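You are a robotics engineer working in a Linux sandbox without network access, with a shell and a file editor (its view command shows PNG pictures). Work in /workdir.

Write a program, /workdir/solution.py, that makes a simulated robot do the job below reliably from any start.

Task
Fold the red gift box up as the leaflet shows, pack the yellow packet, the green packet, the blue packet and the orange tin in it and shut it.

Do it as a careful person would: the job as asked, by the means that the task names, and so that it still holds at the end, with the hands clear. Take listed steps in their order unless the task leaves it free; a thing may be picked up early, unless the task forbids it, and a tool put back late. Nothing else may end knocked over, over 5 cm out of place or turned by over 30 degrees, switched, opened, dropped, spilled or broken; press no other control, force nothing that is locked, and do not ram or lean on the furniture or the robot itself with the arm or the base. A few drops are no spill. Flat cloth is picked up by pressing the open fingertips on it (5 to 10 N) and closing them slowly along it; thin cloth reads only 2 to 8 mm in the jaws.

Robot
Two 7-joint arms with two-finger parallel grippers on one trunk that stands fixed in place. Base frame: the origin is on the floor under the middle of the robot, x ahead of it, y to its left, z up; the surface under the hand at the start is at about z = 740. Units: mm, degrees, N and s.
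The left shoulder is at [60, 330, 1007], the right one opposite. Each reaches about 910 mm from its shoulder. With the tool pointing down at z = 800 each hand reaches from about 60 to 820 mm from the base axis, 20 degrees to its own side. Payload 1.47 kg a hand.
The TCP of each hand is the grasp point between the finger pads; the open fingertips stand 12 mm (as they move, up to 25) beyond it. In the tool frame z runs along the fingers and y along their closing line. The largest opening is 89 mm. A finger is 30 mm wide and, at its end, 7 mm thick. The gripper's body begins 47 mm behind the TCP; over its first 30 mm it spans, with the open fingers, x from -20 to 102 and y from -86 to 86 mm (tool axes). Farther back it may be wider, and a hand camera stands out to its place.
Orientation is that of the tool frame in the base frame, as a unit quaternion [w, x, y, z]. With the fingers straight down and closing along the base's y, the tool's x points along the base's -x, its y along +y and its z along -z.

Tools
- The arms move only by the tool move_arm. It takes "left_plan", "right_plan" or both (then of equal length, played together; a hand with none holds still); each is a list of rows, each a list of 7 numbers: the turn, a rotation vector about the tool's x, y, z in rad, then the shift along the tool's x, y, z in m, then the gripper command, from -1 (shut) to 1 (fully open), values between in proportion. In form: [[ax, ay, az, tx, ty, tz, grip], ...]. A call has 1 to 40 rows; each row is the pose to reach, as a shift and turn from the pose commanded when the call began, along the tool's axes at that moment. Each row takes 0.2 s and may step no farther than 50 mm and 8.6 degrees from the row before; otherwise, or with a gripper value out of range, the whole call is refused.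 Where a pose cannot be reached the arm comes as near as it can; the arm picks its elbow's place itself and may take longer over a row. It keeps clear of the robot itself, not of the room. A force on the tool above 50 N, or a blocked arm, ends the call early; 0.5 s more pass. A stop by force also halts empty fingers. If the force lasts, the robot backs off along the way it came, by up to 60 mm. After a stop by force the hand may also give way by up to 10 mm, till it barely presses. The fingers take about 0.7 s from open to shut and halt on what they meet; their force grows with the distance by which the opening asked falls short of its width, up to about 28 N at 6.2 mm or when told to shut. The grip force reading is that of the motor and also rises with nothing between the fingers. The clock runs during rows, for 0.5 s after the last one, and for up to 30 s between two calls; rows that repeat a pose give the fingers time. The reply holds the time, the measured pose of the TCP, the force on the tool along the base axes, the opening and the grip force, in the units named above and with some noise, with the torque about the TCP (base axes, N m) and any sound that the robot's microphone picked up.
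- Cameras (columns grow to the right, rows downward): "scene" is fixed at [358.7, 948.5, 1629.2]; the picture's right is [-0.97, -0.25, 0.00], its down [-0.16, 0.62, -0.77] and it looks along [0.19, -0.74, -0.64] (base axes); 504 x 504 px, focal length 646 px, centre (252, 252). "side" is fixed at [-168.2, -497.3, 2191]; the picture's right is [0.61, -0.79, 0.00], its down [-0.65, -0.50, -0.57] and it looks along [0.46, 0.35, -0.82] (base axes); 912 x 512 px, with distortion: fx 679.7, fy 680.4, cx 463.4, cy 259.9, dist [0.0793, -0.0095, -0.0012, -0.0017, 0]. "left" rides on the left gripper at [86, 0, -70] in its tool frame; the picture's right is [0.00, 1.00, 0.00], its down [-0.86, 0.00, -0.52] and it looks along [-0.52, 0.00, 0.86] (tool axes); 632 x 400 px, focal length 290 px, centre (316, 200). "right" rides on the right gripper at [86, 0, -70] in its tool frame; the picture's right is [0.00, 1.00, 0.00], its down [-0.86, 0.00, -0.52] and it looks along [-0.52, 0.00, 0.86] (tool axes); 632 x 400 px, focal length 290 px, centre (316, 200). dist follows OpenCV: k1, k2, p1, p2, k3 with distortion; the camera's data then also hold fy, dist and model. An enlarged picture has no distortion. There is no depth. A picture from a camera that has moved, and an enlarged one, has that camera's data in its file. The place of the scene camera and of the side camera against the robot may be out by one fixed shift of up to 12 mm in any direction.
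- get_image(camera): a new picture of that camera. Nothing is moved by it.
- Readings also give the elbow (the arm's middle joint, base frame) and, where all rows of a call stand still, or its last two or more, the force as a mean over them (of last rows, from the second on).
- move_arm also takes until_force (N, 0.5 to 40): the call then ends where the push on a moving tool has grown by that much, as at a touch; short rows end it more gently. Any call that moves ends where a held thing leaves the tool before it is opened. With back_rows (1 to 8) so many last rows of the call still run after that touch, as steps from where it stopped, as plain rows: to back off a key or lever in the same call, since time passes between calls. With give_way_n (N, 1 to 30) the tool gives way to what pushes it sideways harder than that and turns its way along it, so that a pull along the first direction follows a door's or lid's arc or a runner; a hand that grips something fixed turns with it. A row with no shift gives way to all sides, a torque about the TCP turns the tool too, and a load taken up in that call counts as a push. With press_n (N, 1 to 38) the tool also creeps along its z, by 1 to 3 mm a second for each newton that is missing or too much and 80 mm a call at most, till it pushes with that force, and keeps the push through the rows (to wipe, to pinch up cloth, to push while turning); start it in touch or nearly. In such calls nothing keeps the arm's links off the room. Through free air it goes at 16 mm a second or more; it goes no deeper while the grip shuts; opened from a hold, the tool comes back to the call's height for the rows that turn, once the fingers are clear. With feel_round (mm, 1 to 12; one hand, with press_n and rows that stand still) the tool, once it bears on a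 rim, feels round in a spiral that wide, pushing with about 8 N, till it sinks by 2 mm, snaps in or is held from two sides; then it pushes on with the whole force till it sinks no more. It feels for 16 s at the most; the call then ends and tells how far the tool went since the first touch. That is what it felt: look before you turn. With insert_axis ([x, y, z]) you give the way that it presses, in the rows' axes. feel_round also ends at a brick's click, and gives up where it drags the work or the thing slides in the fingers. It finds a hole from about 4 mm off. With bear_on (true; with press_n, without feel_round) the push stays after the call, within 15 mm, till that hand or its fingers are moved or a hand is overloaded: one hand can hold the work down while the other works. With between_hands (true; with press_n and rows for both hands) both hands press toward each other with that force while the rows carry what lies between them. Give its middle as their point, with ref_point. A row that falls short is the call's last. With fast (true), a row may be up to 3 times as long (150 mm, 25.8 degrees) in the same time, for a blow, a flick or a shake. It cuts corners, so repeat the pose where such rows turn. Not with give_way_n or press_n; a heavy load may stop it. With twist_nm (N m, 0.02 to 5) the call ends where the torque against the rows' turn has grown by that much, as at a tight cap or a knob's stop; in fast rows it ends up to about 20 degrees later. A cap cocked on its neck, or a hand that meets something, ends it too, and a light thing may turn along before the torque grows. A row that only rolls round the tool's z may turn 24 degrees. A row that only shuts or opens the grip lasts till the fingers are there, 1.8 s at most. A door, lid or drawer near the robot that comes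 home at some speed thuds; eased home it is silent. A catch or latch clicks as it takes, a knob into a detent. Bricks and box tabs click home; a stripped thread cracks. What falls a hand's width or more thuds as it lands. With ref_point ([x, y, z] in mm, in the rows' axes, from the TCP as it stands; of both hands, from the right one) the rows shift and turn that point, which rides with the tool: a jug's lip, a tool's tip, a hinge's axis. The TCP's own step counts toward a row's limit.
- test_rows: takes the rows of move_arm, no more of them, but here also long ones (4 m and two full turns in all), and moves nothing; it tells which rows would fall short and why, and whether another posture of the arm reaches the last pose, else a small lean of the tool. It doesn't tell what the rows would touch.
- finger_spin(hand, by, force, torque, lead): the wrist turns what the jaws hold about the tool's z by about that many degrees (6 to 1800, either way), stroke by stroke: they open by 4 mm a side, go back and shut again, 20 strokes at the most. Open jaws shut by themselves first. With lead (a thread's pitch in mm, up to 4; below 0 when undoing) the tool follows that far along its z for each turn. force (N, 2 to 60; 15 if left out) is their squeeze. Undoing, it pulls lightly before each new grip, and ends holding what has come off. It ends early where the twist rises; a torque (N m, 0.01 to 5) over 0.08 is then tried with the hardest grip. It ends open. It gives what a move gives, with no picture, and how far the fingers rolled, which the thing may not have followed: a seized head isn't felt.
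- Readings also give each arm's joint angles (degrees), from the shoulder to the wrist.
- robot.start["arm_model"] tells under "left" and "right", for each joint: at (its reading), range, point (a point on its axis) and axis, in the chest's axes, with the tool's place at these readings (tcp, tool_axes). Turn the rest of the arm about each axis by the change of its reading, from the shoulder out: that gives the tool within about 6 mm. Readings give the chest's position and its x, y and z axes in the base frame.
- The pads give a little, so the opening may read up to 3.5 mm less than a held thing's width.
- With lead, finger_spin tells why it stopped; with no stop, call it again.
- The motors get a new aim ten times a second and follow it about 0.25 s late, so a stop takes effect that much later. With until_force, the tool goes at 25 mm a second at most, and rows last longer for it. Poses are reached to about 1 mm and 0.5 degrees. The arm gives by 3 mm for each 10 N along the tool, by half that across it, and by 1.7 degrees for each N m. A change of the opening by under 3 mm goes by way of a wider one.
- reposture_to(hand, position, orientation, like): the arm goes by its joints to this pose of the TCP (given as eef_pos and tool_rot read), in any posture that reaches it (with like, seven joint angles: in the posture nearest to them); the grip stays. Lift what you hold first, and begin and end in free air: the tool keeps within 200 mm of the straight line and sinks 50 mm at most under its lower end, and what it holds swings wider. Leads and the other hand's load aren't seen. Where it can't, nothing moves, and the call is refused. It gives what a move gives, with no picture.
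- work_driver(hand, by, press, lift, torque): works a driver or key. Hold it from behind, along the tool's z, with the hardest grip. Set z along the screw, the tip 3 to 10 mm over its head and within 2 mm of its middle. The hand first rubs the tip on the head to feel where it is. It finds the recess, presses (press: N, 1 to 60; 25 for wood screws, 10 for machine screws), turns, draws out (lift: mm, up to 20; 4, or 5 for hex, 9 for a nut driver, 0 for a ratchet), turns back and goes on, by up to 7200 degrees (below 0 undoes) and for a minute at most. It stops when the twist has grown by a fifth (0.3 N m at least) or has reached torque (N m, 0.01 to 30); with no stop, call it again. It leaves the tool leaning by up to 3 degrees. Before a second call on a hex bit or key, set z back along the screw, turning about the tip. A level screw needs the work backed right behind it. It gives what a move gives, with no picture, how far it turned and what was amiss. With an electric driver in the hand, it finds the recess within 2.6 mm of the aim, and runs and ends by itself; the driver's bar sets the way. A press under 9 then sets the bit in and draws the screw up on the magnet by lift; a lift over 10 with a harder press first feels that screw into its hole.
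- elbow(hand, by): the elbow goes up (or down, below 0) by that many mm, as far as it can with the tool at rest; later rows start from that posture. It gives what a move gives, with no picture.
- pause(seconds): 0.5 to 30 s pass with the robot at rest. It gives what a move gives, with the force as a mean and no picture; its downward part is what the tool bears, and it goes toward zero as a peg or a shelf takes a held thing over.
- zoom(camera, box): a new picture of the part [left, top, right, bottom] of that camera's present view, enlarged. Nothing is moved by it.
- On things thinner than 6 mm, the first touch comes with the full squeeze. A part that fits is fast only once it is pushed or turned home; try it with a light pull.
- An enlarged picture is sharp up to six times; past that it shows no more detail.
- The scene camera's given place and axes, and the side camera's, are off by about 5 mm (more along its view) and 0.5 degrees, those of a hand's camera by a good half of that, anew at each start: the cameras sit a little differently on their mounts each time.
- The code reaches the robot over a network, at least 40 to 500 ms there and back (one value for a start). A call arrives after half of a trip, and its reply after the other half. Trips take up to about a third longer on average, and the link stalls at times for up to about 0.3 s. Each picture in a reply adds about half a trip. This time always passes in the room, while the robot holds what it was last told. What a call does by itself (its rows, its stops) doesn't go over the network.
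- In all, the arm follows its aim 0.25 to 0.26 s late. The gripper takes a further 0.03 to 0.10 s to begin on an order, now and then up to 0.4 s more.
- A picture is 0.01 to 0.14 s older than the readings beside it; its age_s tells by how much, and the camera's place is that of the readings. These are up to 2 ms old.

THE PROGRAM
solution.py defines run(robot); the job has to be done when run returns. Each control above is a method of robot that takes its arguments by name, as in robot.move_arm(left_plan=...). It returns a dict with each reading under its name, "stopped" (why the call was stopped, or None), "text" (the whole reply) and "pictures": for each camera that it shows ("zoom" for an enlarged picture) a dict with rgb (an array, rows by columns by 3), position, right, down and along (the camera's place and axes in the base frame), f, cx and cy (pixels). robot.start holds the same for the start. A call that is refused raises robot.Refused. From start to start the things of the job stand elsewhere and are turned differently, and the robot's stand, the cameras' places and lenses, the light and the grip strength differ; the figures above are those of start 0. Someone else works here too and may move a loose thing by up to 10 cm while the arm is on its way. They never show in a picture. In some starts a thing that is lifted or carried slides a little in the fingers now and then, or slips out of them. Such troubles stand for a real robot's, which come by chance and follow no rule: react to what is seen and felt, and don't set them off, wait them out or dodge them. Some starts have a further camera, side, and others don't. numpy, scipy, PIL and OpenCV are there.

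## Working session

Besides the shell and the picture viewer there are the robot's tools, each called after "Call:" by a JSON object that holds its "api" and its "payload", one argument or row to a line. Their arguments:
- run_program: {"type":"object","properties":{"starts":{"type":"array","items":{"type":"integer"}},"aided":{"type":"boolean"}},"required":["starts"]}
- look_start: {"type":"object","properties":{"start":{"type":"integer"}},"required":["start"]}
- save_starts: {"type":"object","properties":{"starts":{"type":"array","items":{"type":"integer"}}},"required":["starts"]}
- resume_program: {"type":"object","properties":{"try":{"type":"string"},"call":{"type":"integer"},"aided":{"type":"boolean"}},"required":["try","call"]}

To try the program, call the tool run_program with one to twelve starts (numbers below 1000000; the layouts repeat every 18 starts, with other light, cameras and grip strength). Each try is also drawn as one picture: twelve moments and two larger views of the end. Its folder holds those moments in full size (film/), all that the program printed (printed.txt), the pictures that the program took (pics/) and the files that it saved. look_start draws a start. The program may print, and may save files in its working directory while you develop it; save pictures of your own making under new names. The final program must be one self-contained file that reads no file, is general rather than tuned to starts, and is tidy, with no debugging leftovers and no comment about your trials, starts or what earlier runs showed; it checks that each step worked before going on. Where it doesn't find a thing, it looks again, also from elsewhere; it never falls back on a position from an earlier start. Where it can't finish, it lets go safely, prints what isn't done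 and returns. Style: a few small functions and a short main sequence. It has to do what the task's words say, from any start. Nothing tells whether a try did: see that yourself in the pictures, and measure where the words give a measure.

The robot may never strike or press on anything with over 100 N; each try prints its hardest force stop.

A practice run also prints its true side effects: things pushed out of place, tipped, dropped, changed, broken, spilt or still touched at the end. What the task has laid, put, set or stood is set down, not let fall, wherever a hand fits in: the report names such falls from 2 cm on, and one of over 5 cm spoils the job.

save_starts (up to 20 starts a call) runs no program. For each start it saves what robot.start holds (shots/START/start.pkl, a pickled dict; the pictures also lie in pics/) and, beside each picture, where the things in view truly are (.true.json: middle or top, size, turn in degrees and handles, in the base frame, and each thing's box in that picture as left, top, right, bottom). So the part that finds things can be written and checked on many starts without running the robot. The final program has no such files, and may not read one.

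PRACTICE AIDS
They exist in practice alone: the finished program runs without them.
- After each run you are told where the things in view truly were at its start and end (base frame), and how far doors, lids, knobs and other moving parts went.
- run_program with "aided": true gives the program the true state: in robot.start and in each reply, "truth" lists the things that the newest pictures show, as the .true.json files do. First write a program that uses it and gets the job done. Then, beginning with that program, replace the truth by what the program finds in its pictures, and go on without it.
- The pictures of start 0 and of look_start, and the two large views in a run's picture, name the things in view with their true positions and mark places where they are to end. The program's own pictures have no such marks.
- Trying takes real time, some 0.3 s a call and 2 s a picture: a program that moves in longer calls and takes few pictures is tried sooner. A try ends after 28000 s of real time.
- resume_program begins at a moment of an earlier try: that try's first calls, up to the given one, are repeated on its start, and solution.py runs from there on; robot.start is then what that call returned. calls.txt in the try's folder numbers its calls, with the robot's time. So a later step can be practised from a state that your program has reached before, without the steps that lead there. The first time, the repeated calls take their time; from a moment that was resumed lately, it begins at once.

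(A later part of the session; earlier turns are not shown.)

View /workdir/runs/070_start24/film.png

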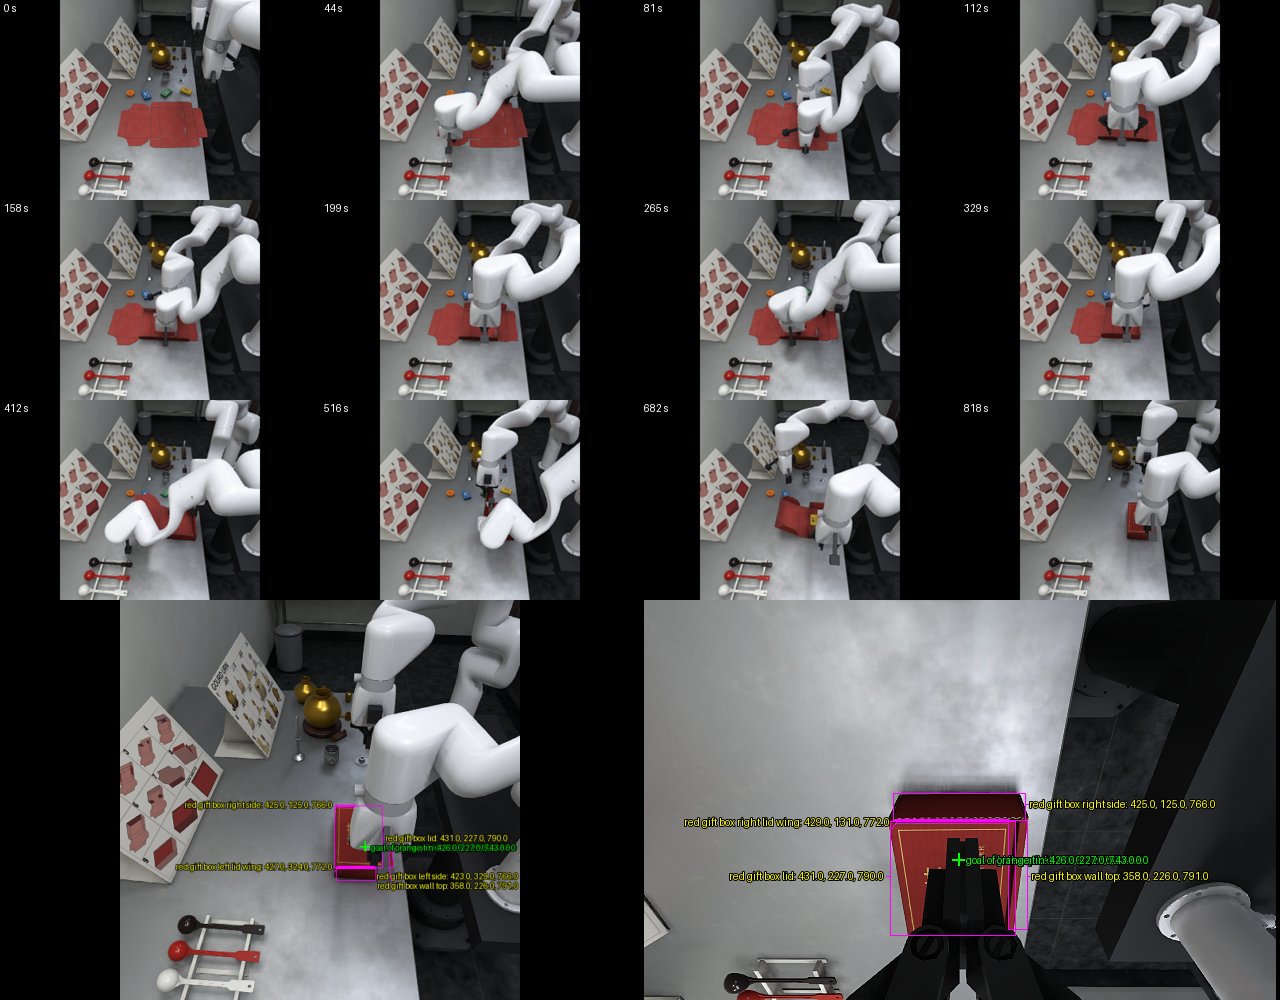

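```bash
cd /workdir; cat runs/070_start*/printed.txt | head
```

```text
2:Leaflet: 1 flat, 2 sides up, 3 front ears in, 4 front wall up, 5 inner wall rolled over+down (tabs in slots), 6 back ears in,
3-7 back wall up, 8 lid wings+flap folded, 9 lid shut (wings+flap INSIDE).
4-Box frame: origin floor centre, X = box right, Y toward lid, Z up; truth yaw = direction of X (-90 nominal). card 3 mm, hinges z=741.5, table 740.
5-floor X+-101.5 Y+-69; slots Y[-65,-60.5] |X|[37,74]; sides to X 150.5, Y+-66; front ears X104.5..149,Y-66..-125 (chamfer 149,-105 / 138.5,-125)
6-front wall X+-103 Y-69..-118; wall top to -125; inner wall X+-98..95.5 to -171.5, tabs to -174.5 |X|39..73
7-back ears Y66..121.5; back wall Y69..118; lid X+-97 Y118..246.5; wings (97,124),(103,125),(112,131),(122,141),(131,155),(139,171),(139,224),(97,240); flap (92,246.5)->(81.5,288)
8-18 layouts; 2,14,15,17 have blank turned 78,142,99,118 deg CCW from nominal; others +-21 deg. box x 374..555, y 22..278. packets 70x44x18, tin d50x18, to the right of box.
--
```

```bash
cd /workdir && cat src/b_vision.py src/c_look.py
```

```text
# ---------------------------------------------------------------- shapes

def mirrored(half):
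    return half + [(-x, y) for x, y in half[::-1]]


# Each panel: its parent, a point of its crease, the way it points from there, and its
# outline, all on the flat blank. Panels that come in pairs are given for the right side.
MIDDLE_PANELS = {
    "floor": (None, (0, 0), (0, 1), mirrored([(101.5, -69), (101.5, 69)])),
    "front": ("floor", (0, -69), (0, -1), mirrored([(103, -118), (103, -69)])),
    "ridge": ("front", (0, -118), (0, -1), mirrored([(103, -125), (103, -118)])),
    "inner": ("ridge", (0, -125), (0, -1), mirrored([(95.5, -171.5), (98, -125)])),
    "back": ("floor", (0, 69), (0, 1), mirrored([(101.5, 69), (101.5, 118)])),
    "lid": ("back", (0, 118), (0, 1), mirrored([(97, 118), (97, 246.5)])),
    "flap": ("lid", (0, 246.5), (0, 1), mirrored([(92, 246.5), (81.5, 288)])),
}
PAIRED_PANELS = {
    "side": ("floor", (101.5, 0), (1, 0), [(101.5, -66), (150.5, -66), (150.5, 66), (101.5, 66)]),
    "front ear": ("side", (0, -66), (0, -1), [(104.5, -125), (138.5, -125), (149, -105), (149, -66), (104.5, -66)]),
    "back ear": ("side", (0, 66), (0, 1), [(104.5, 66), (149, 66), (149, 102), (139, 121.5), (104.5, 121.5)]),
    "wing": ("lid", (97, 0), (1, 0),
             [(97, 124), (112, 131), (122, 141), (131, 155), (139, 171), (139, 224), (97, 240)]),
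}
PANELS = dict(MIDDLE_PANELS)
PANELS.update({(name, s): (parent if parent in MIDDLE_PANELS else (parent, s), np.multiply(at, (s, 1)),
                           np.multiply(way, (s, 1)), np.multiply(outline, (s, 1))[::s])
               for name, (parent, at, way, outline) in PAIRED_PANELS.items() for s in HAND})

PACKET = np.array([(35, -22), (35, 22), (-35, 22), (-35, -22)])
TIN = 25 * np.transpose(cs(np.arange(0, 360, 20)))
GOODS = {"yellow": PACKET, "green": PACKET, "blue": PACKET, "orange": TIN}
GOODS_HEIGHT = 18
HUES = {"red": (2, 11, 0.35), "orange": (23, 10, 0.2), "yellow": (44, 10, 0.35),
        "green": (135, 30, 0.18), "blue": (215, 15, 0.28)}  # hue, its tolerance, least saturation


def at_height(outline, z):
    return np.column_stack([outline, np.full(len(outline), z)])


def box_faces(pose, folds):
    """Both faces of each panel in the base frame, each listed anticlockwise as seen from outside."""
    placed, faces = {None: (spin(EZ, pose[2]).as_matrix(), to_base(pose, np.zeros(3)))}, []
    for name, (parent, at, way, outline) in PANELS.items():
        turn, shift = placed[parent]
        if folds.get(name):
            fold, crease = spin([way[1], -way[0], 0], folds[name]).as_matrix(), np.array([*at, 1.5])
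            turn, shift = turn @ fold, shift + turn @ (crease - fold @ crease)
        placed[name] = turn, shift
        faces += [at_height(outline, 3) @ turn.T + shift, at_height(outline, 0)[::-1] @ turn.T + shift]
    return faces


def goods_faces(name, pose):
    """The top of a packet or of the tin, and then its sides."""
    top, foot = (to_base(pose, at_height(GOODS[name], z)) for z in (GOODS_HEIGHT, 0))
    return [top] + [np.array([top[i], top[i - 1], foot[i - 1], foot[i]]) for i in range(len(top))]


# ---------------------------------------------------------------- seeing

MAP_X, MAP_Y, CELL = np.arange(0, 1100, 4.0), np.arange(-500, 750, 4.0), 4.0


class View:
    """A picture of a hand's camera, with the colour cast taken out."""

    def __init__(self, picture, mount):
        self.picture, self.mount = picture, mount
        rgb = np.asarray(picture["rgb"], np.float32)
        grey = (rgb.min(2) > 0.62 * rgb.max(2)) & (rgb.min(2) > 60) & (rgb.max(2) < 245)
        cast = np.median(rgb[grey], 0) if grey.sum() > 2000 else np.full(3, 128, np.float32)
        self.rgb = cv2.GaussianBlur(rgb * (cast.mean() / cast) / 255, (0, 0), 0.7)
        self.hue, self.saturation, self.value = cv2.split(cv2.cvtColor(self.rgb, cv2.COLOR_RGB2HSV))
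        self.dark = (self.value < 0.19) & (self.saturation < 0.45) | (self.value < 0.08)

    def project(self, points):
        p = self.picture
        local = (points - np.array(p["position"])) @ np.transpose([p["right"], p["down"], p["along"]])
        local = local + np.cross(np.radians(self.mount[:3]), local) + self.mount[3:]
        return p["f"] * local[..., :2] / np.maximum(local[..., 2:], 10) + [p["cx"] - 0.5, p["cy"] - 0.5]

    def mask(self, colour):
        hue, tolerance, saturation = HUES[colour]
        mask = np.uint8((abs(wrap(self.hue - hue)) < tolerance) & (self.saturation > saturation) & ~self.dark)
        if colour in GOODS:  # lettering and borders leave holes
            mask = cv2.morphologyEx(mask, cv2.MORPH_CLOSE, np.ones((9, 9)))
            for patch in cv2.findContours(mask, cv2.RETR_EXTERNAL, cv2.CHAIN_APPROX_SIMPLE)[0]:
                hull = cv2.fillConvexPoly(np.zeros_like(mask), cv2.convexHull(patch), 1)
                if mask[hull > 0].mean() > 0.65:
                    mask |= hull
        return mask

    def bare(self):
        """Where there is plain grey table."""
        shade = np.log(cv2.GaussianBlur(self.value, (0, 0), 1) + 0.02)
        smooth = np.hypot(cv2.Sobel(shade, -1, 1, 0), cv2.Sobel(shade, -1, 0, 1)) < 0.16
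        plain = cv2.morphologyEx(np.uint8(smooth & (self.saturation < 0.2) & (self.value > 0.22)),
                                 cv2.MORPH_OPEN, np.ones((5, 5)))
        _, labels, stats, _ = cv2.connectedComponentsWithStats(plain, connectivity=4)
        return (labels > 0) & (stats[labels, cv2.CC_STAT_AREA] > 3000)

    def votes(self, colour):
        """+1 where the colour is, -1 where it is not, 0 where the black fingers may hide it."""
        return np.where(self.mask(colour), 1, self.dark - 1.0).astype(np.float32)

    def tint(self, colour):
        """How strong the colour is in each pixel; it falls evenly across a blurred edge."""
        pure = cv2.cvtColor(np.float32([[[HUES[colour][0], 1, 1]]]), cv2.COLOR_HSV2RGB)[0, 0]
        return self.rgb @ (pure - pure.mean())

    def from_above(self, image, z):
        """An image of this camera as a map of the level z above the table."""
        x, y = np.meshgrid(MAP_X, MAP_Y, indexing="ij")
        return sample(image, self.project(np.dstack([x, y, np.full(x.shape, TABLE + z)])))

    def outlines(self, faces):
        """The faces that are turned to the camera, as (first corner's number, corners in the picture)."""
        firsts = np.cumsum([0] + [len(face) for face in faces])
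        corners = np.split(self.project(np.vstack(faces)).astype(np.float32), firsts[1:-1])
        return [(first, c) for first, c in zip(firsts, corners) if cv2.contourArea(c, True) < 0]

    def silhouette(self, faces):
        image = np.zeros(self.dark.shape, np.uint8)
        for _, corners in self.outlines(faces):
            cv2.fillPoly(image, [np.int32(corners * 16)], 1, shift=4)
        return image


def sample(image, pixels):
    return cv2.remap(np.float32(image), np.float32(pixels), None, cv2.INTER_LINEAR)


def stamp(outlines, turn, radius):
    """Outlines turned about their origin and drawn on the map's grid, with the origin in the middle."""
    half = int(radius / CELL)
    image = np.zeros((2 * half + 1, 2 * half + 1), np.float32)
    for outline in outlines:
        cells = spin(EZ, turn).apply(at_height(outline, 0))[:, 1::-1] / CELL + half
        cv2.fillPoly(image, [np.int32(cells * 16)], 1, shift=4)
    return image


def footprint(faces, margin):
    """The cells of the map that lie under these faces or within the margin."""
    image = np.zeros((len(MAP_X), len(MAP_Y)), np.uint8)
    for face in faces:
        cv2.fillPoly(image, [np.int32((face[:, 1::-1] - [MAP_Y[0], MAP_X[0]]) / CELL * 16)], 1, shift=4)
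    return distance_to(image) <= margin


def distance_to(cells):
    return CELL * cv2.distanceTransform(np.uint8(cells == 0), cv2.DIST_L2, 5)


def spot(views, colour, outlines, z, turns):
    """Searches the whole table for a flat shape of one colour; gives its pose and a score up to 1."""
    maps = [view.from_above(view.votes(colour), z) for view in views]
    votes = sum(maps) / np.maximum(sum(map(abs, maps)), 1)
    best = (None, -1)
    for turn in turns:
        shape = stamp(outlines, turn, max(np.hypot(*np.vstack(outlines).T)) + 24)
        rim = cv2.dilate(shape, np.ones((11, 11))) - cv2.dilate(shape, np.ones((5, 5)))
        score = (cv2.filter2D(votes, -1, shape / shape.sum(), borderType=cv2.BORDER_CONSTANT)
                 - cv2.filter2D(np.maximum(votes, 0), -1, 2 * rim / rim.sum(), borderType=cv2.BORDER_CONSTANT))
        i, j = np.unravel_index(score.argmax(), score.shape)
        best = max(best, (np.array([MAP_X[i], MAP_Y[j], turn]), score[i, j]), key=lambda found: found[1])
    return best


def match_area(views, colour, model, start, spread):
    """Varies one value of the model at a time until its silhouettes cover the colour best."""
    votes = [view.votes(colour) for view in views]

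    def score(values):
        faces = model(values)
        cover = sum(vote[view.silhouette(faces) > 0].sum() for view, vote in zip(views, votes))
        return cover - 30 * np.sum(((values - start) / spread) ** 2)

    values = np.array(start, float)
    for scale in (1, 1, 0.4, 0.15):
        for step in np.diag(spread) * scale:
            values = max((values + k * step for k in (0, -0.5, 0.5, -1, 1, -2, 2)), key=score)
    return values


def find_edges(view, colour, faces, reach):
    """Looks across the silhouette's rim for where the colour ends.
    Gives the corners' numbers of each edge, the pixel found, and how many could have been found."""
    rows = [(first + (i - 1) % len(c), first + i, *(c[i - 1] + t * (c[i] - c[i - 1])), *(c[i] - c[i - 1]))
            for first, c in view.outlines(faces) for i in range(len(c))
            for count in [int(min(np.linalg.norm(c[i] - c[i - 1]), 800) / 4)] for t in (np.arange(count) + 0.5) / count]
    rows = np.reshape(rows, (-1, 6))
    ends, points, out = rows[:, :2].astype(int), rows[:, 2:4], rows[:, 5:3:-1] * [-1, 1]
    out /= np.linalg.norm(out, axis=1, keepdims=True)

    def across(image, offsets):
        return sample(image, points[:, None] + out[:, None] * np.reshape(offsets, (-1, 1)))

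    if not len(rows):
        return ends, points, 0
    rim = (across(view.silhouette(faces), [3, 5]).max(1) < 0.1) & (across(~view.dark, [-4, 4]).min(1) > 0.9)
    offsets = np.arange(-reach - 2.5, reach + 3, 0.5)
    tint, inside = across(view.tint(colour), offsets), across(view.mask(colour), offsets)
    drop = (tint[:, 3:-7] - tint[:, 7:-3]) * (inside[:, :-10] > 0.5) * (inside[:, 10:] < 0.5)
    offsets = offsets[5:-5]
    peak = (drop * np.exp(-0.5 * (offsets / reach) ** 2)).argmax(1)
    near = np.maximum(drop, 0) ** 2 * (abs(offsets - offsets[peak, None]) < 1.6)
    found = rim & (drop.max(1) > 0.025) & (peak > 0) & (peak < len(offsets) - 1)
    shift = near[found] @ offsets / near[found].sum(1)
    return ends[found], points[found] + out[found] * shift[:, None], rim.sum()


def match_edges(views, colour, model, start, spread, reaches=(10, 6, 4, 3)):
    """Fits the model's values to the edges in the pictures; also gives the share of its rim that fits."""
    def misses(values):
        corners, result = np.vstack(model(values)), []
        for view, (ends, pixels, _) in zip(views, edges):
            a, b = view.project(corners)[ends.T]
            along = (b - a) / np.linalg.norm(b - a, axis=1, keepdims=True)
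            result.append(along[:, 0] * (pixels - a)[:, 1] - along[:, 1] * (pixels - a)[:, 0])
        return np.concatenate(result)

    def errors(values):
        miss = misses(values)
        return np.concatenate([miss / np.sqrt(1 + (miss * 3 / reach) ** 2), 2 * (values - start) / spread])

    values = np.array(start, float)
    for reach in reaches:
        edges = [find_edges(view, colour, model(values), reach) for view in views]
        values = least_squares(errors, values, x_scale=spread, max_nfev=12).x
    return values, np.sum(abs(misses(values)) < 2) / max(sum(edge[2] for edge in edges), 20)


# ---------------------------------------------------------------- finding things

BLANK = [outline for _, _, _, outline in PANELS.values()]
Table = namedtuple("Table", "edge clutter")


def park(rig, side, ahead=0, aside=180):
    """Takes a hand up beside the box, from where its camera sees all of it."""
    rig.lift(side, 120)
    way, here = Way(np.array([side * aside, ahead, 200]), tool(side, 270)), rig.told(side)
    if np.linalg.norm(here.tip - way.tip) > 25 or (here.rot.inv() * way.rot).magnitude() > 0.2:
        rig.travel(side, way)


def overview(rig, shift):
    views = []
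    for yaw, ahead, z, back in ((0, 400, 310, 10), (180, 570, 250, -8), (270, 520, 300, 0)):
        for side in HAND:
            rig.travel(side, Way((side * 185 - 80 + shift, ahead, z), tool(side, yaw, 0, back), 89))
        views += [rig.view(side) for side in HAND]
    return views


def calibrate(rig, views, pose):
    """Fits the flat blank and the seat of both cameras to pictures from all round."""
    def model(values):
        rig.mount[LEFT][:], rig.mount[RIGHT][:] = values[3:9], values[9:]
        return box_faces(values[:3], {})

    spread = np.array([20, 20, 10] + [0.4, 0.4, 0.4, 4, 4, 4] * 2)
    values, fit = match_edges(views, "red", model, np.r_[pose, np.zeros(12)], spread)
    model(values)
    return values[:3], fit


def find_goods(views, name):
    """The pose of a packet or of the tin in these pictures, or None."""
    pose, score = spot(views, name, [GOODS[name]], GOODS_HEIGHT, [0] if name == "orange" else range(0, 180, 10))
    if score < 0.45:
        return None
    model, spread = lambda values: goods_faces(name, values), np.array([5, 5, 8])
    pose, fit = match_edges(views, name, model, match_area(views, name, model, pose, spread), spread, (3, 3))
    return pose if score + fit > 0.85 else None


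def note_goods(rig, views):
    """Brings the poses of the goods up to date; gives the names of those that were seen."""
    found = {name: find_goods(views, name) for name in GOODS}
    rig.goods.update({name: pose for name, pose in found.items() if pose is not None})
    return [name for name, pose in found.items() if pose is not None]


def goods_top(rig, name):
    return goods_faces(name, rig.goods[name])[0]


def map_table(views, known):
    """The table's front edge, and the cells taken by things other than the known ones."""
    bare = sum(view.from_above(view.bare(), 0) for view in views)
    seen = sum(view.from_above(~view.dark, 0) for view in views)
    free = (bare > 0.45 * np.maximum(seen, 1)) | footprint(known, 16)
    edge = MAP_X[np.argmax(free.mean(1) > 0.5)] - 6
    free[MAP_X < edge + 20] = True
    return Table(edge, cv2.morphologyEx(np.uint8(~free), cv2.MORPH_OPEN, np.ones((3, 3))))


def survey(rig):
    """Finds the blank, the goods and the free table."""
    for shift in (0, -90, 90):
        views = overview(rig, shift)
        pose, fit = calibrate(rig, views, spot(views, "red", BLANK, 3, range(-180, 180, 5))[0])
        note_goods(rig, views)
        if fit > 0.7 and len(rig.goods) == len(GOODS):
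            rig.table = map_table(views, box_faces(pose, {}) + [goods_top(rig, name) for name in GOODS])
            return pose
    raise Failed("the blank and the goods were not all found")


def fit_box(views, pose, folds, loose):
    """The box's pose and the angles of the loose creases, from near these values; None if nothing fits."""
    def model(values):
        return box_faces(values[:3], {**folds, **dict(zip(loose, values[3:]))})

    start = np.r_[pose, [folds[name] for name in loose]]
    for mm, degrees in ((6, 3), (40, 15)):
        spread = np.r_[mm, mm, degrees, [18] * len(loose)]
        rough = match_area(views, "red", model, start, spread)
        values, fit = match_edges(views, "red", model, rough, spread, (6, 4, 3))
        if fit > 0.55:
            return values
    return None


def look(rig, *loose, sides=(LEFT, RIGHT), pose=None, aside=180):
    """Measures the box's pose and the angles of the loose creases with these hands' cameras."""
    for ahead in (0, -70, 70):
        for side in sides:
            park(rig, side, ahead, aside)
        rig.views = [rig.view(side) for side in sides]
        values = fit_box(rig.views, rig.box if pose is None else pose, rig.folds, loose)
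        if values is not None:
            rig.folds.update(zip(loose, values[3:]))
            if pose is None:
                rig.box = values[:3]
            return values[:3]
    raise Failed("the box is not seen as it should be")


# ---------------------------------------------------------------- making room

def rectangle(left, right, front, back):
    return np.array([(left, front), (right, front), (right, back), (left, back)])


def crowding(cells, outlines, turn):
    """For each place of the box, how much these outlines on it run into the cells or come near them."""
    nearness = np.float32(np.clip(1 - distance_to(cells) / 24, 0, 1) ** 3)
    return cv2.filter2D(nearness, -1, stamp(outlines, turn, 400), borderType=cv2.BORDER_REPLICATE)


def route(rig, pose, outlines, finger_room, nearest_x):
    """Poses that lead the box, clear of other things, to a roomy place with its lid away from the robot."""
    clutter, goods = rig.table.clutter, footprint([goods_top(rig, name) for name in GOODS], 0)
    x, y = np.meshgrid(MAP_X, MAP_Y, indexing="ij")
    turns = pose[2] + wrap(-90 - pose[2]) * np.clip(np.linspace(-0.2, 1.3, 31), 0, 1)
    steps = np.array([(i, j) for i in range(-4, 5) for j in range(-4, 5)])
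    cost, choices = np.where(np.hypot(x - pose[0], y - pose[1]) < CELL, 0, np.inf).astype(np.float32), []
    for turn in turns[1:]:
        options = np.array([np.roll(cost, step, (0, 1)) + 0.3 * int(step @ step) for step in steps])
        choices.append(options.argmin(0))
        cost = options.min(0) + 4 * crowding(clutter, outlines, turn) + 2 * crowding(goods, outlines, turn)
        cost[x < rig.table.edge + 80] += 300
    cost += 8 * crowding(goods | clutter, outlines + finger_room, -90)
    cost += crowding(clutter, [rectangle(0, 300, -120, 130)], -90)
    cost += 1.5 * abs(x - nearest_x) + 1000 * (x < nearest_x - CELL) + ((y - 110) / 12) ** 2
    cell, poses = np.array(np.unravel_index(cost.argmin(), cost.shape)), []
    for turn, choice in zip(turns[:0:-1], choices[::-1]):
        poses.append([MAP_X[cell[0]], MAP_Y[cell[1]], turn])
        cell = cell - steps[choice[tuple(cell)]]
    return np.array(poses[::-1])


def carried(rig, way, start, end):
    """Where a waypoint gets to when it rides on a thing that slides from one pose to another."""
    tip = from_base(rig.box, to_base(end, from_base(start, to_base(rig.box, way.tip))))
    return Way(tip, spin(EZ, end[2] - start[2]) * way.rot)


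def drag(rig, pose, poses):
    """Slides the flat blank through these poses under the fingertips of both hands.
    The farther apart they press, the less they slip."""
    def room(pair):
        left, right = (np.array([to_base(p, spot) for p in (pose, *poses)]) for spot in pair)
        reach = max(np.hypot(*(way - SHOULDER[side])[:, :2].T).max() for side, way in zip(HAND, (left, right)))
        inside = min(left[:, 0].min(), right[:, 0].min()) - rig.table.edge
        apart = (left - right)[:, 1].min()
        return min(apart - 140, inside - 25, 700 - reach, 0) + 0.1 * np.linalg.norm(left[0] - right[0])

    spots = [(side * x, y, 3) for side in HAND for x, y in ((65, -148), (127, -92), (127, 0), (127, 92), (115, 195))]
    rig.box = np.array([*pose[:2], -90 - (poses[-1][2] - pose[2]) / 2])
    down = {side: Way(from_base(rig.box, to_base(pose, spot)), tool(side, 270, 5), 0)
            for side, spot in zip(HAND, max(permutations(spots, 2), key=room))}
    rig.move({side: [way._replace(tip=way.tip + h * EZ) for h in (100, 12)] for side, way in down.items()})
    rig.move({side: [way._replace(tip=way.tip - 2 * EZ)] for side, way in down.items()}, speed=20)
    rig.move({side: [carried(rig, rig.told(side), pose, end) for end in poses] for side in HAND},
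             speed=45, turn=15, press_n=7)
    rig.move({side: [Way(rig.told(side).tip + h * EZ) for h in (10, 20, 130)] for side in HAND}, speed=60)
    rig.box = np.array([*poses[-1][:2], -90])


def square_blank(rig, pose):
    """Turns and shifts the blank till it lies wholly on the table, within reach, with room round it."""
    finger_room = [rectangle(-180, 180, -40, 10), rectangle(-10, 50, -215, 0)]
    nearest_x = max(rig.table.edge + 205, 450)
    for _ in range(9):
        rig.box = np.array([*pose[:2], -90])
        pose = look(rig, pose=pose)
        note_goods(rig, rig.views)
        poses = route(rig, pose, BLANK, finger_room, nearest_x)
        if np.linalg.norm(poses[-1][:2] - pose[:2]) < 10 and abs(wrap(pose[2] + 90)) < 3:
            rig.box = np.array([*pose[:2], wrap(pose[2])])
            return
        poses = poses[abs(poses[:, 2] - pose[2]) < 42]
        drag(rig, pose, poses)
        pose = poses[-1]
    raise Failed("the blank could not be laid straight")
```

```bash
cd /workdir && cat src/d_tray.py src/e_lid.py
```

```text
# ---------------------------------------------------------------- folding the tray

def until(done, act, what, tries=4):
    """Repeats an action till its check passes."""
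    for _ in range(tries):
        if done():
            return
        act()
    if not done():
        raise Failed(what)


def bear_down(rig, side, force):
    """Keeps pressing down with this force, and takes out any sideways pull."""
    for share in (0.5, 1, 1):
        pull = rig.force(side) * [1, 1, 0]
        rig.go(side, *[Way(rig.told(side).tip + GIVE * pull)] * 4, press_n=share * force, bear_on=True)


def hold_floor(rig, side, x=55, y=-15, out=12, back=4, force=27):
    """Pins the floor to the table with shut fingertips; the other hand then looks where the box is."""
    for _ in range(3):
        park(rig, side)
        rig.go(side, Way((side * x, y, 100), tool(side, 270, out, back), 0), Way((side * x, y, 14)))
        rig.go(side, Way((side * x, y, -5)), speed=15, until_force=3)
        if rig.at(side).tip[2] < 10:
            bear_down(rig, side, force)
        look(rig, sides=[-side])
        if np.linalg.norm(rig.at(side).tip - (side * x, y, 3)) < 10 and rig.force(side)[2] > force / 2:
            return
    raise Failed("the box could not be held down")


def let_go(rig, *loose):
    """Takes both hands off the box and measures it."""
    for side in HAND:
        park(rig, side)
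    look(rig, *loose)


def prise(rig, side, origin, out, edge, yaw, top, push=12):
    """Bends a flat panel up by the friction of a finger pad that is pushed against its cut edge.
    edge(angle) is that edge's distance along out from the origin, and its height."""
    def pad(distance, z, lean=0):
        rot = spin(np.cross(out, EZ), lean - 3.6) * tool(side, yaw)
        return Way(origin + out * distance + EZ * z - jaw_axis(rot, out) * 85 / 2, rot, 85)

    def lifted(angle, preload):
        (c, s), (distance, z) = cs(angle), edge(angle)
        return pad(distance - preload * c, max(-3, z - 1.5 - 0.7 * preload * s), 0.08 * angle)

    def load(angle):
        c, s = cs(angle)
        return rig.force(side) @ (c * out + s * EZ)

    rim, preload = edge(0)[0], 8
    rig.go(side, pad(rim + 8, 100), pad(rim + 8, 24))
    rig.go(side, pad(rim + 8, -5), speed=20, until_force=2)
    if rig.at(side).tip[2] > 10:
        return False
    rig.go(side, pad(rim + 6, -3), pad(rim - preload, -3), speed=25)
    for _ in range(3):
        if abs(load(0) - push) > 2:
            preload += np.clip((push - load(0)) / 1.1, -3, 5)
            rig.go(side, pad(rim - preload, -3), speed=25)
    rig.go(side, *[lifted(angle, preload) for angle in range(4, 21, 4)], speed=25)
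    if load(14) > 3:
        preload += np.clip((push - 1 - load(14)) / 1.1, -2, 4)
        rig.go(side, *[lifted(angle, preload) for angle in range(20, top + 1, 5)], speed=25)
    if load(top) < 2:
        return False
    rig.go(side, *[lifted(angle, 0) for angle in range(top - 5, 14, -10)], pad(rim + 8, edge(15)[1] - 5), speed=60)
    return True


def fold_side(rig, side):
    """Folds a side well past upright, since it springs back, while the other hand holds the floor."""
    out, crease, rot = side * EX, np.array([side * 101.5, -15, 0]), tool(side, 180, 3)

    def pushing(angle, lead):
        (c, s), gap = cs(angle), np.interp(angle, [60, 110], [85, 35])
        overlap = np.interp(angle, [15, 90], [8, 10])
        radius, sink = (49, overlap) if angle <= 90 else (49 - overlap, 0)
        pad = crease + out * (radius * c + 1.5 * s - lead) + EZ * max(1, 1.5 + radius * s - 1.5 * c - sink)
        return Way(pad - jaw_axis(rot, out) * gap / 2, rot, gap)

    hold_floor(rig, -side)
    if rig.folds["side", side] > 12:
        rig.go(side, pushing(10, -8)._replace(tip=pushing(10, -8).tip + 100 * EZ))
    elif not prise(rig, side, crease, out, lambda a: (49 * cs(a)[0], 1.5 + 49 * cs(a)[1]), 180, 45):
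        return let_go(rig, ("side", side))
    angles = [*range(15, 60, 5), *range(60, 141, 10)]
    rig.go(side, pushing(10, -8), *[pushing(a, np.interp(a, [15, 50], [4, 1])) for a in angles], speed=50)
    rig.pause(12)
    rig.go(side, *[pushing(a, -2) for a in range(130, 59, -10)], speed=80)
    rig.folds["side", side] = 80
    let_go(rig, ("side", side))


def sweep_ear(rig, side, end):
    """Sweeps an ear of an upright side inward with shut fingers; end is -1 for the front, +1 for the back."""
    def pushing(angle, away=0, z=24):
        (c, s), offset = cs(angle), 16.5 + away
        return Way((side * (103 - 40 * s + offset * c), end * (66 + 40 * c + offset * s), z), tool(side, 270), 0)

    rig.go(side, pushing(0, 14, 100), pushing(0, 14))
    rig.go(side, *[pushing(a) for a in (*range(0, 91, 15), 100, 112, 125, 137, 150)], speed=60)
    rig.pause(4)
    rig.go(side, *[pushing(a) for a in range(150, 59, -15)], speed=80)
    if end < 0:
        rig.go(side, pushing(20), Way((side * 135, -70, 30)), Way((side * 132, -40, 30)))
        rig.go(side, Way((side * 116, -40, 30)), Way((side * 132, -40, 30)), speed=30)
    rig.lift(side)


def fold_front_ear(rig, side):
    hold_floor(rig, -side)
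    sweep_ear(rig, side, -1)
    rig.folds["front ear", side] = 85
    let_go(rig, ("front ear", side), ("side", side))


def front_strip(front, ridge, inner, along, outside):
    """(Y, Z) of a point along the inner wall and off its middle plane, at these angles of the three creases."""
    point, total = np.array([-69, 1.5]), 0
    for angle, length in ((front, 49), (ridge, 7), (inner, along)):
        total += angle
        c, s = cs(total)
        point = point + length * np.array([-c, s])
    return point - outside * np.array([s, c])


def roll_front(rig):
    """Raises the front wall and rolls the inner wall over the ears, between the right hand's fingers."""
    def rolling(front, ridge, inner, back, gap=None, slack=0, outside=5.5):
        rot = tool(RIGHT, 270, 0, back)
        jaw = jaw_axis(rot, EY)
        pad = np.array([25, *front_strip(front, ridge, inner, 34, outside)]) - 3.5 * jaw + 3.5 * rot.apply(EZ)
        gap = (pad[1] + 70.5) / jaw[1] + slack if gap is None else gap
        return Way(pad - jaw * gap / 2, rot, gap)

    rolls = ((84, 38, 38, -20, 21), (84, 46, 45, -20, 19), (84, 53, 52, -20, 15), (85, 58, 56, -20, 9),
             (87, 64, 61, -17, 1), (89, 71, 67, -14, 0))
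    rig.lift(RIGHT, 60)
    if rig.folds["front"] > 25:  # rolled already, but not locked
        rig.go(RIGHT, Way((25, -100, 120), tool(RIGHT, 270, 0, -25), 85), Way((25, -95, 58)))
        rig.go(RIGHT, Way((25, -33, 58)), *[rolling(*pose) for *pose, _ in rolls], speed=40)
        return
    rig.go(RIGHT, Way((25, -195, 60), tool(RIGHT, 270), 0), Way((25, -190, 10), tool(RIGHT, 270, 0, -20)))
    curls = {a: np.interp(a, [0, 15, 90], [14, 25, 30]) for a in range(0, 41, 10)}
    rig.go(RIGHT, *[rolling(a, curl, curl, -20, 0, outside=12 - 0.1625 * a) for a, curl in curls.items()],
           *[rolling(a, 30, 30, -20, gap) for a, gap in ((50, 10), (60, 25), (70, 40), (83, 55))], speed=50)
    rig.go(RIGHT, *[rolling(*pose, slack=slack) for *pose, slack in rolls], speed=40)


def ease(rig, side, gap=None):
    """Takes the load off a hand."""
    for _ in range(2):
        rig.go(side, Way(rig.told(side).tip + 0.65 * GIVE * rig.force(side), gap=gap), STAY, speed=30)


def squeeze_walls(rig):
    """Shuts the fingers on both walls and pulls harder till they lie together. While the ears hold the
    inner wall up, it is pushed down; otherwise its tabs drag on the floor, and it is lifted a little.
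    Tells whether they came together."""
    z, lift = (6, 8) if rig.at(RIGHT).tip[2] < 35 else (15, 0)
    rig.go(RIGHT, Way((25, -55, 17), tool(RIGHT, 270), 32), Way((25, -55, z)), STAY, speed=30)
    rig.go(RIGHT, Way((25, -65.5, z), gap=0), speed=20)
    for pull in (0, 0, 3, 6, 9, 12, 14, 14, 14, 14):
        rig.go(RIGHT, *[Way((25, -65.5 - pull, z + min(pull + 2, lift)))] * 6)
        if rig.gap(RIGHT) < 10.5:
            break
    return rig.gap(RIGHT) < 18


def press_ridge(rig, side, x, y, out):
    """Bears down on the top of the front wall, with the edge of a finger across it."""
    rig.lift(side, 90)
    rig.go(side, Way((side * x, y, 90), tool(side, 180, out), 0), Way((side * x, y, 66)))
    rig.go(side, Way((side * x, y, 45)), speed=15, until_force=3)
    bear_down(rig, side, 35)


def seat_tabs(rig):
    """The left hand bears on the wall while the right one slides down it and leads the tabs to their slots."""
    for _ in range(4):
        ease(rig, RIGHT, 8)
        press_ridge(rig, LEFT, 72, rig.at(RIGHT).tip[1], 22)
        if not rig.clicks:
            rig.go(RIGHT, Way(rig.at(RIGHT).tip * [1, 1, 0] - 8 * EZ), STAY, STAY, STAY, speed=15)
        ease(rig, RIGHT)
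        if rig.clicks:
            return
        rig.lift(LEFT, 70)
        rig.go(RIGHT, Way(gap=0), *[STAY] * 10)


def lock_front(rig):
    """Rolls the front strip up into a double wall and presses its tabs home."""
    def edge(angle):
        return front_strip(0, 0.52 * angle, 0.48 * angle, 46.5, 0) * [-1, 1]

    hold_floor(rig, LEFT, 62, 25, 10, 18, 30)
    if rig.folds["inner"] < 18 and not prise(rig, RIGHT, 10 * EX, -EY, edge, 270, 80):
        return let_go(rig, "inner")
    roll_front(rig)
    if squeeze_walls(rig):
        seat_tabs(rig)
    y = rig.at(RIGHT).tip[1]
    rig.go(RIGHT, Way(gap=min(rig.gap(RIGHT) + 20, 85)), STAY)
    if rig.clicks:
        press_ridge(rig, RIGHT, 62, y, 14)
    rig.move({side: [Way(rig.at(side).tip + h * EZ) for h in (0, 25)] for side in HAND}, speed=40)
    rig.folds.update(zip(("front", "ridge", "inner"), (90, 85, 95) if rig.clicks else (55, 45, 70)))
    rig.folds.update({(name, side): 89 if rig.clicks else 83 for name in ("side", "front ear") for side in HAND})
    let_go(rig, "front")


def grip_wall(rig, side):
    """Pinches the double front wall, with the wrist leaning out of the other hand's way."""
    rot, grip = tool(side, 270, 35), np.array([side * 25, -65.5, 24])
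    for _ in range(3):
        park(rig, side)
        rig.go(side, Way(grip - 90 * rot.apply(EZ), rot, 40), Way(grip))
        rig.go(side, Way(gap=0), STAY, STAY)
        if 6 < rig.gap(side) < 16:
            return
        back_out(rig, side)
        let_go(rig)
    raise Failed("the front wall could not be gripped")


def back_out(rig, side, gap=36, distance=70):
    """Opens the fingers and draws them back along their length."""
    rig.go(side, Way(gap=gap), STAY)
    here = rig.told(side)
    rig.go(side, Way(here.tip - distance * here.rot.apply(EZ)))


def slide(rig, outlines):
    """Slides the tray, held by its wall in the right hand, near to the robot."""
    note_goods(rig, rig.views)
    poses = route(rig, rig.box, outlines, [], max(rig.table.edge + 90, 420))
    rig.go(RIGHT, *[carried(rig, rig.told(RIGHT), rig.box, pose) for pose in poses[2::3]], speed=60, turn=20)
    rig.box = poses[-1]


def fold_back_ear(rig, side):
    grip_wall(rig, -side)
    if side == LEFT:
        slide(rig, [PANELS[name][3] for name in ("floor", "back", "lid", "flap", ("wing", LEFT), ("wing", RIGHT))])
    look(rig, sides=[side])
    sweep_ear(rig, side, 1)
    back_out(rig, -side)
    rig.folds["back ear", side] = 85
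    let_go(rig, ("back ear", side))


def fold_each(rig, name, act, least):
    """Folds the left and the right one of a pair of panels until each stays at the least angle."""
    for side in HAND:
        until(lambda: rig.folds[name, side] > least, lambda: act(rig, side),
              f"the {HAND[side]} {name} does not stay folded")


def fold_tray(rig):
    fold_each(rig, "side", fold_side, 70)
    fold_each(rig, "front ear", fold_front_ear, 68)
    until(lambda: rig.folds["front"] > 80 and rig.clicks, lambda: lock_front(rig), "the front wall is not locked")
    fold_each(rig, "back ear", fold_back_ear, 68)


# ---------------------------------------------------------------- folding and shutting the lid

LID = ("back", "lid", "flap")
WINGS = (("wing", LEFT), ("wing", RIGHT))
UPRIGHT = (68, 24, 0)


def lid_frame(back, lid):
    """The middle of the flap's crease, the way up along the lid, and the way from it into the box."""
    up = np.array([0, *cs(back + lid)])
    return np.array([0, 69, 1.5]) + 49 * np.array([0, *cs(back)]) + 128.5 * up, up, np.cross(EX, up)


def along_panel(side, angle, out, yaw=270):
    """Fingers pointing down along a panel that stands at this angle to the table."""
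    return spin(EX, angle - 90) * tool(side, yaw, out)


def raise_back(rig):
    """Tips the tray so that a finger gets under the flap, and sweeps the back wall upright."""
    def tipped(tilt, point):
        return spin(EX, tilt).apply(point + 70.5 * EY) - 70.5 * EY

    def holding(tilt):
        return Way(tipped(tilt, holder.tip), spin(EX, tilt) * holder.rot)

    def pushing(back, lid, tilt=0, aside=0, off=0):
        c, s = cs(tilt + back + lid)
        tip = tipped(tilt, lid_frame(back, lid)[0]) - (86 + aside) * EX
        tip += (12 - 22 * s) * np.array([0, c, s]) + (30 * max(c, 0) + 14 * s + off) * np.array([0, s, -c])
        return Way(tip, tool(LEFT, 270, 38), 0)

    grip_wall(rig, RIGHT)
    look(rig, sides=[LEFT])
    holder, beside = rig.told(RIGHT), pushing(0, 0, 20, 60)
    rig.go(RIGHT, holding(10), holding(20), turn=20)
    rig.travel(LEFT, beside._replace(tip=beside.tip + 60 * EZ))
    rig.go(LEFT, pushing(0, 0, 20, 40, 14), pushing(0, 0, 20, 0, 14), speed=80)
    rig.move({LEFT: [pushing(0, 0, 20), pushing(16, 3, 10), pushing(32, 6)], RIGHT: [holding(t) for t in (20, 10, 0)]},
             speed=60, turn=12)
    rig.go(LEFT, *[pushing(*folds) for folds in ((46, 8), (60, 10), (75, 12), (90, 14), (90, 24), (90, 33))], speed=80)
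    rig.pause(5)
    rig.go(LEFT, pushing(80, 24), pushing(65, 20), pushing(50, 16), pushing(42, 14, off=10),
           pushing(42, 14, aside=50, off=10), speed=100)
    back_out(rig, RIGHT)
    rig.folds.update(back=46, lid=16)
    let_go(rig, *LID)


def pinching(side, back, lid, flap, along):
    """Fingers astride the flap, their tips this far from its crease; below 0 they reach on over the lid."""
    angle = back + lid + flap
    tip = lid_frame(back, lid)[0] + side * 42 * EX + along * np.array([0, *cs(angle)])
    return Way(tip, along_panel(side, angle, 10), 0)


def pinch_lid(rig, side, folds, along, shut_at=None):
    """Comes down over the flap and shuts on it; tells whether there is card between the fingers."""
    above, way = pinching(side, *folds, 50).tip, pinching(side, *folds, along)
    rig.travel(side, Way(above + side * 110 * EX, along_panel(side, max(sum(folds), 80), 10), 56))
    rig.go(side, Way(above), Way(way.tip), speed=100)
    rig.go(side, pinching(side, *shut_at, along) if shut_at else Way(gap=0), STAY, STAY, speed=50)
    return 1.5 < rig.gap(side) < 6


def sweep_wing(rig, side):
    """Sweeps a wing almost flat against the upright lid, which the other hand holds."""
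    def pushing(angle, radius=30, off=8.5):
        c, s = cs(angle)
        tip = hinge + radius * (side * c * EX + s * inward) + off * (side * s * EX - c * inward)
        return Way(tip, along_panel(side, sum(UPRIGHT), 45, 90), 0)

    look(rig, "back", "lid", sides=[side])
    _, up, inward = lid_frame(*UPRIGHT[:2])
    hinge = rig.at(-side).tip * [0, 1, 1] + side * 97 * EX - 37 * up
    rig.travel(side, pushing(0, 85, 25)._replace(tip=pushing(0, 85, 25).tip + 40 * up))
    rig.go(side, pushing(0, 70, 25), pushing(0, 34, 25))
    rig.go(side, *[pushing(a, np.interp(a, [30, 90], [34, 30])) for a in range(0, 166, 15)], speed=50)
    rig.pause(5)
    rig.go(side, *[pushing(a, off=13.5) for a in range(150, 59, -15)], pushing(60, 40, 35), speed=80)
    rig.go(side, Way(pushing(60, 50, 75).tip + 40 * up))
    rig.folds["wing", side] = 92


def measure_wings(rig):
    """The wings stand out against the table only when seen from the front."""
    rig.travel(LEFT, Way((-20, 20, 230), tool(LEFT, 0, 0, -20), 0))
    values = fit_box(rig.views + [rig.view(LEFT)], rig.box, rig.folds, ("back", "lid", *WINGS))
    rig.folds.update(zip(WINGS, (0, 0) if values is None else values[5:]))


def fold_wings(rig):
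    """Holds the lid upright by its top and sweeps each wing that needs it; the hands take turns at holding."""
    grip_wall(rig, RIGHT)
    look(rig, "back", "lid", sides=[LEFT])
    held = pinch_lid(rig, LEFT, (rig.folds["back"], rig.folds["lid"], 0), -21, (52, 20, 0))
    if held:
        rig.go(LEFT, pinching(LEFT, *UPRIGHT, -21), speed=80)
        rig.folds.update(zip(LID, UPRIGHT))
    back_out(rig, RIGHT)
    if held and rig.folds["wing", RIGHT] < 86:
        sweep_wing(rig, RIGHT)
    if held and rig.folds["wing", LEFT] < 86:
        for side in (RIGHT, LEFT):
            if not pinch_lid(rig, side, UPRIGHT, -21):
                raise Failed("the lid could not be passed from hand to hand")
            back_out(rig, -side, 44, 35)
            rig.go(-side, Way(rig.told(-side).tip - side * 110 * EX))
            if side == RIGHT:
                sweep_wing(rig, LEFT)
    if held:
        rig.go(LEFT, pinching(LEFT, 52, 20, 0, -21), speed=80)
        rig.folds.update(back=46, lid=15)
    rig.go(LEFT, Way(gap=56), STAY)
    rig.go(LEFT, Way(pinching(LEFT, 46, 15, 0, 55).tip, along_panel(LEFT, 80, 10)), speed=100)
    let_go(rig, *LID)
    measure_wings(rig)


def fold_flap(rig):
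    """Pinches the flap and rolls it far over, laying the lid back to let the wrist turn."""
    grip_wall(rig, RIGHT)
    look(rig, "back", "lid", sides=[LEFT])
    if pinch_lid(rig, LEFT, [rig.folds[name] for name in LID], 14):
        rolls = ((36, 18, 45), (24, 13, 85), (13, 8, 120), (6, 4, 137))
        rig.go(LEFT, *[pinching(LEFT, *folds, 14) for folds in rolls if folds[2] > rig.folds["flap"]], speed=100)
        rig.pause(5)
        rig.go(LEFT, pinching(LEFT, 18, 12, 112, 14), pinching(LEFT, 32, 18, 84, 14), speed=100)
        rig.folds.update(back=22, lid=15, flap=80)
    back_out(rig, LEFT, 38, 50)
    back_out(rig, RIGHT)
    let_go(rig, *LID)


def fold_lid(rig):
    until(lambda: rig.folds["back"] > 30, lambda: raise_back(rig), "the back wall is not up")
    until(lambda: all(rig.folds[wing] >= 83 for wing in WINGS), lambda: fold_wings(rig),
          "the lid's wings do not stay folded")
    until(lambda: rig.folds["flap"] > 65, lambda: fold_flap(rig), "the lid's flap does not stay folded")


def measure_lid(rig):
    """A lid that is ajar shows against the table when seen across the box."""
    for side in HAND:
        park(rig, side)
    rig.travel(LEFT, Way((-130, -35, 160), tool(LEFT, 0, 25), 0))
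    values = fit_box([rig.view(side) for side in HAND], rig.box, {**rig.folds, "back": 88, "lid": 92}, ("back", "lid"))
    if values is not None and values[3] > 78 and values[3:].sum() > 176:
        rig.folds.update(back=88, lid=92)
        park(rig, LEFT)
    else:
        rig.folds.update(back=55, lid=30)
        let_go(rig, *LID)


def shut_lid(rig):
    """The left hand pushes the lid over. The right one holds the front wall down and leads the flap in."""
    def horn(lean, depth):
        return Way(np.array([45, -69, 52 - depth]) - 4.2 * np.array([0, *cs(lean)]), tool(RIGHT, 0, 0, -lean), 0)

    def behind(back, lid, off=15, up=-20):
        return Way(lid_frame(back, lid)[0] + [-50, off, up], tool(LEFT, 270, 15), 0)

    def pushing(angle, off, back=90):
        crease, up, inward = lid_frame(back, angle - back)
        return Way(crease - 50 * EX - 23.5 * up - off * inward)

    def jammed():
        return np.linalg.norm(rig.force(LEFT)) > 9

    rest = rig.folds["back"], rig.folds["lid"]
    rig.travel(RIGHT, Way((45, -90, 120), tool(RIGHT, 0, 0, -20), 0))
    rig.go(RIGHT, horn(28, -10))
    rig.go(RIGHT, horn(28, 10), speed=15, until_force=3)
    rig.go(RIGHT, horn(28, 13), STAY, speed=20)
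    rig.travel(LEFT, behind(*rest, 25, 70))
    rig.go(LEFT, behind(*rest, 25))
    rig.go(LEFT, *[behind(*folds) for folds in ((25, 16), (39, 20), (50, 24), (62, 28)) if sum(folds) > sum(rest)],
           pushing(105, 12, 75), pushing(118, 9, 88), pushing(130, 8), pushing(140, 7), pushing(148, 7), speed=70)
    if not jammed():
        rig.go(RIGHT, horn(20, 11), horn(12, 11), horn(3, 11), turn=15)
        rig.go(LEFT, pushing(154, 6), pushing(160, 6), pushing(167, 6), STAY, speed=20)
    if jammed():
        rig.go(LEFT, *[pushing(angle, 12) for angle in (140, 130, 118)], speed=60)
        rig.lift(LEFT, 230)
    else:
        rig.go(RIGHT, horn(3, -10), horn(20, -40), speed=40)
        rig.go(LEFT, pushing(174, 5), pushing(180, 5), pushing(183.5, 5), STAY, speed=20, until_force=20)
        rig.pause(3)
        rig.go(LEFT, Way(rig.told(LEFT).tip + 12 * EZ), speed=20)
        rig.go(LEFT, Way(rig.told(LEFT).tip + [0, -50, 90]))
    rig.go(RIGHT, horn(20, -60))
    measure_lid(rig)
```

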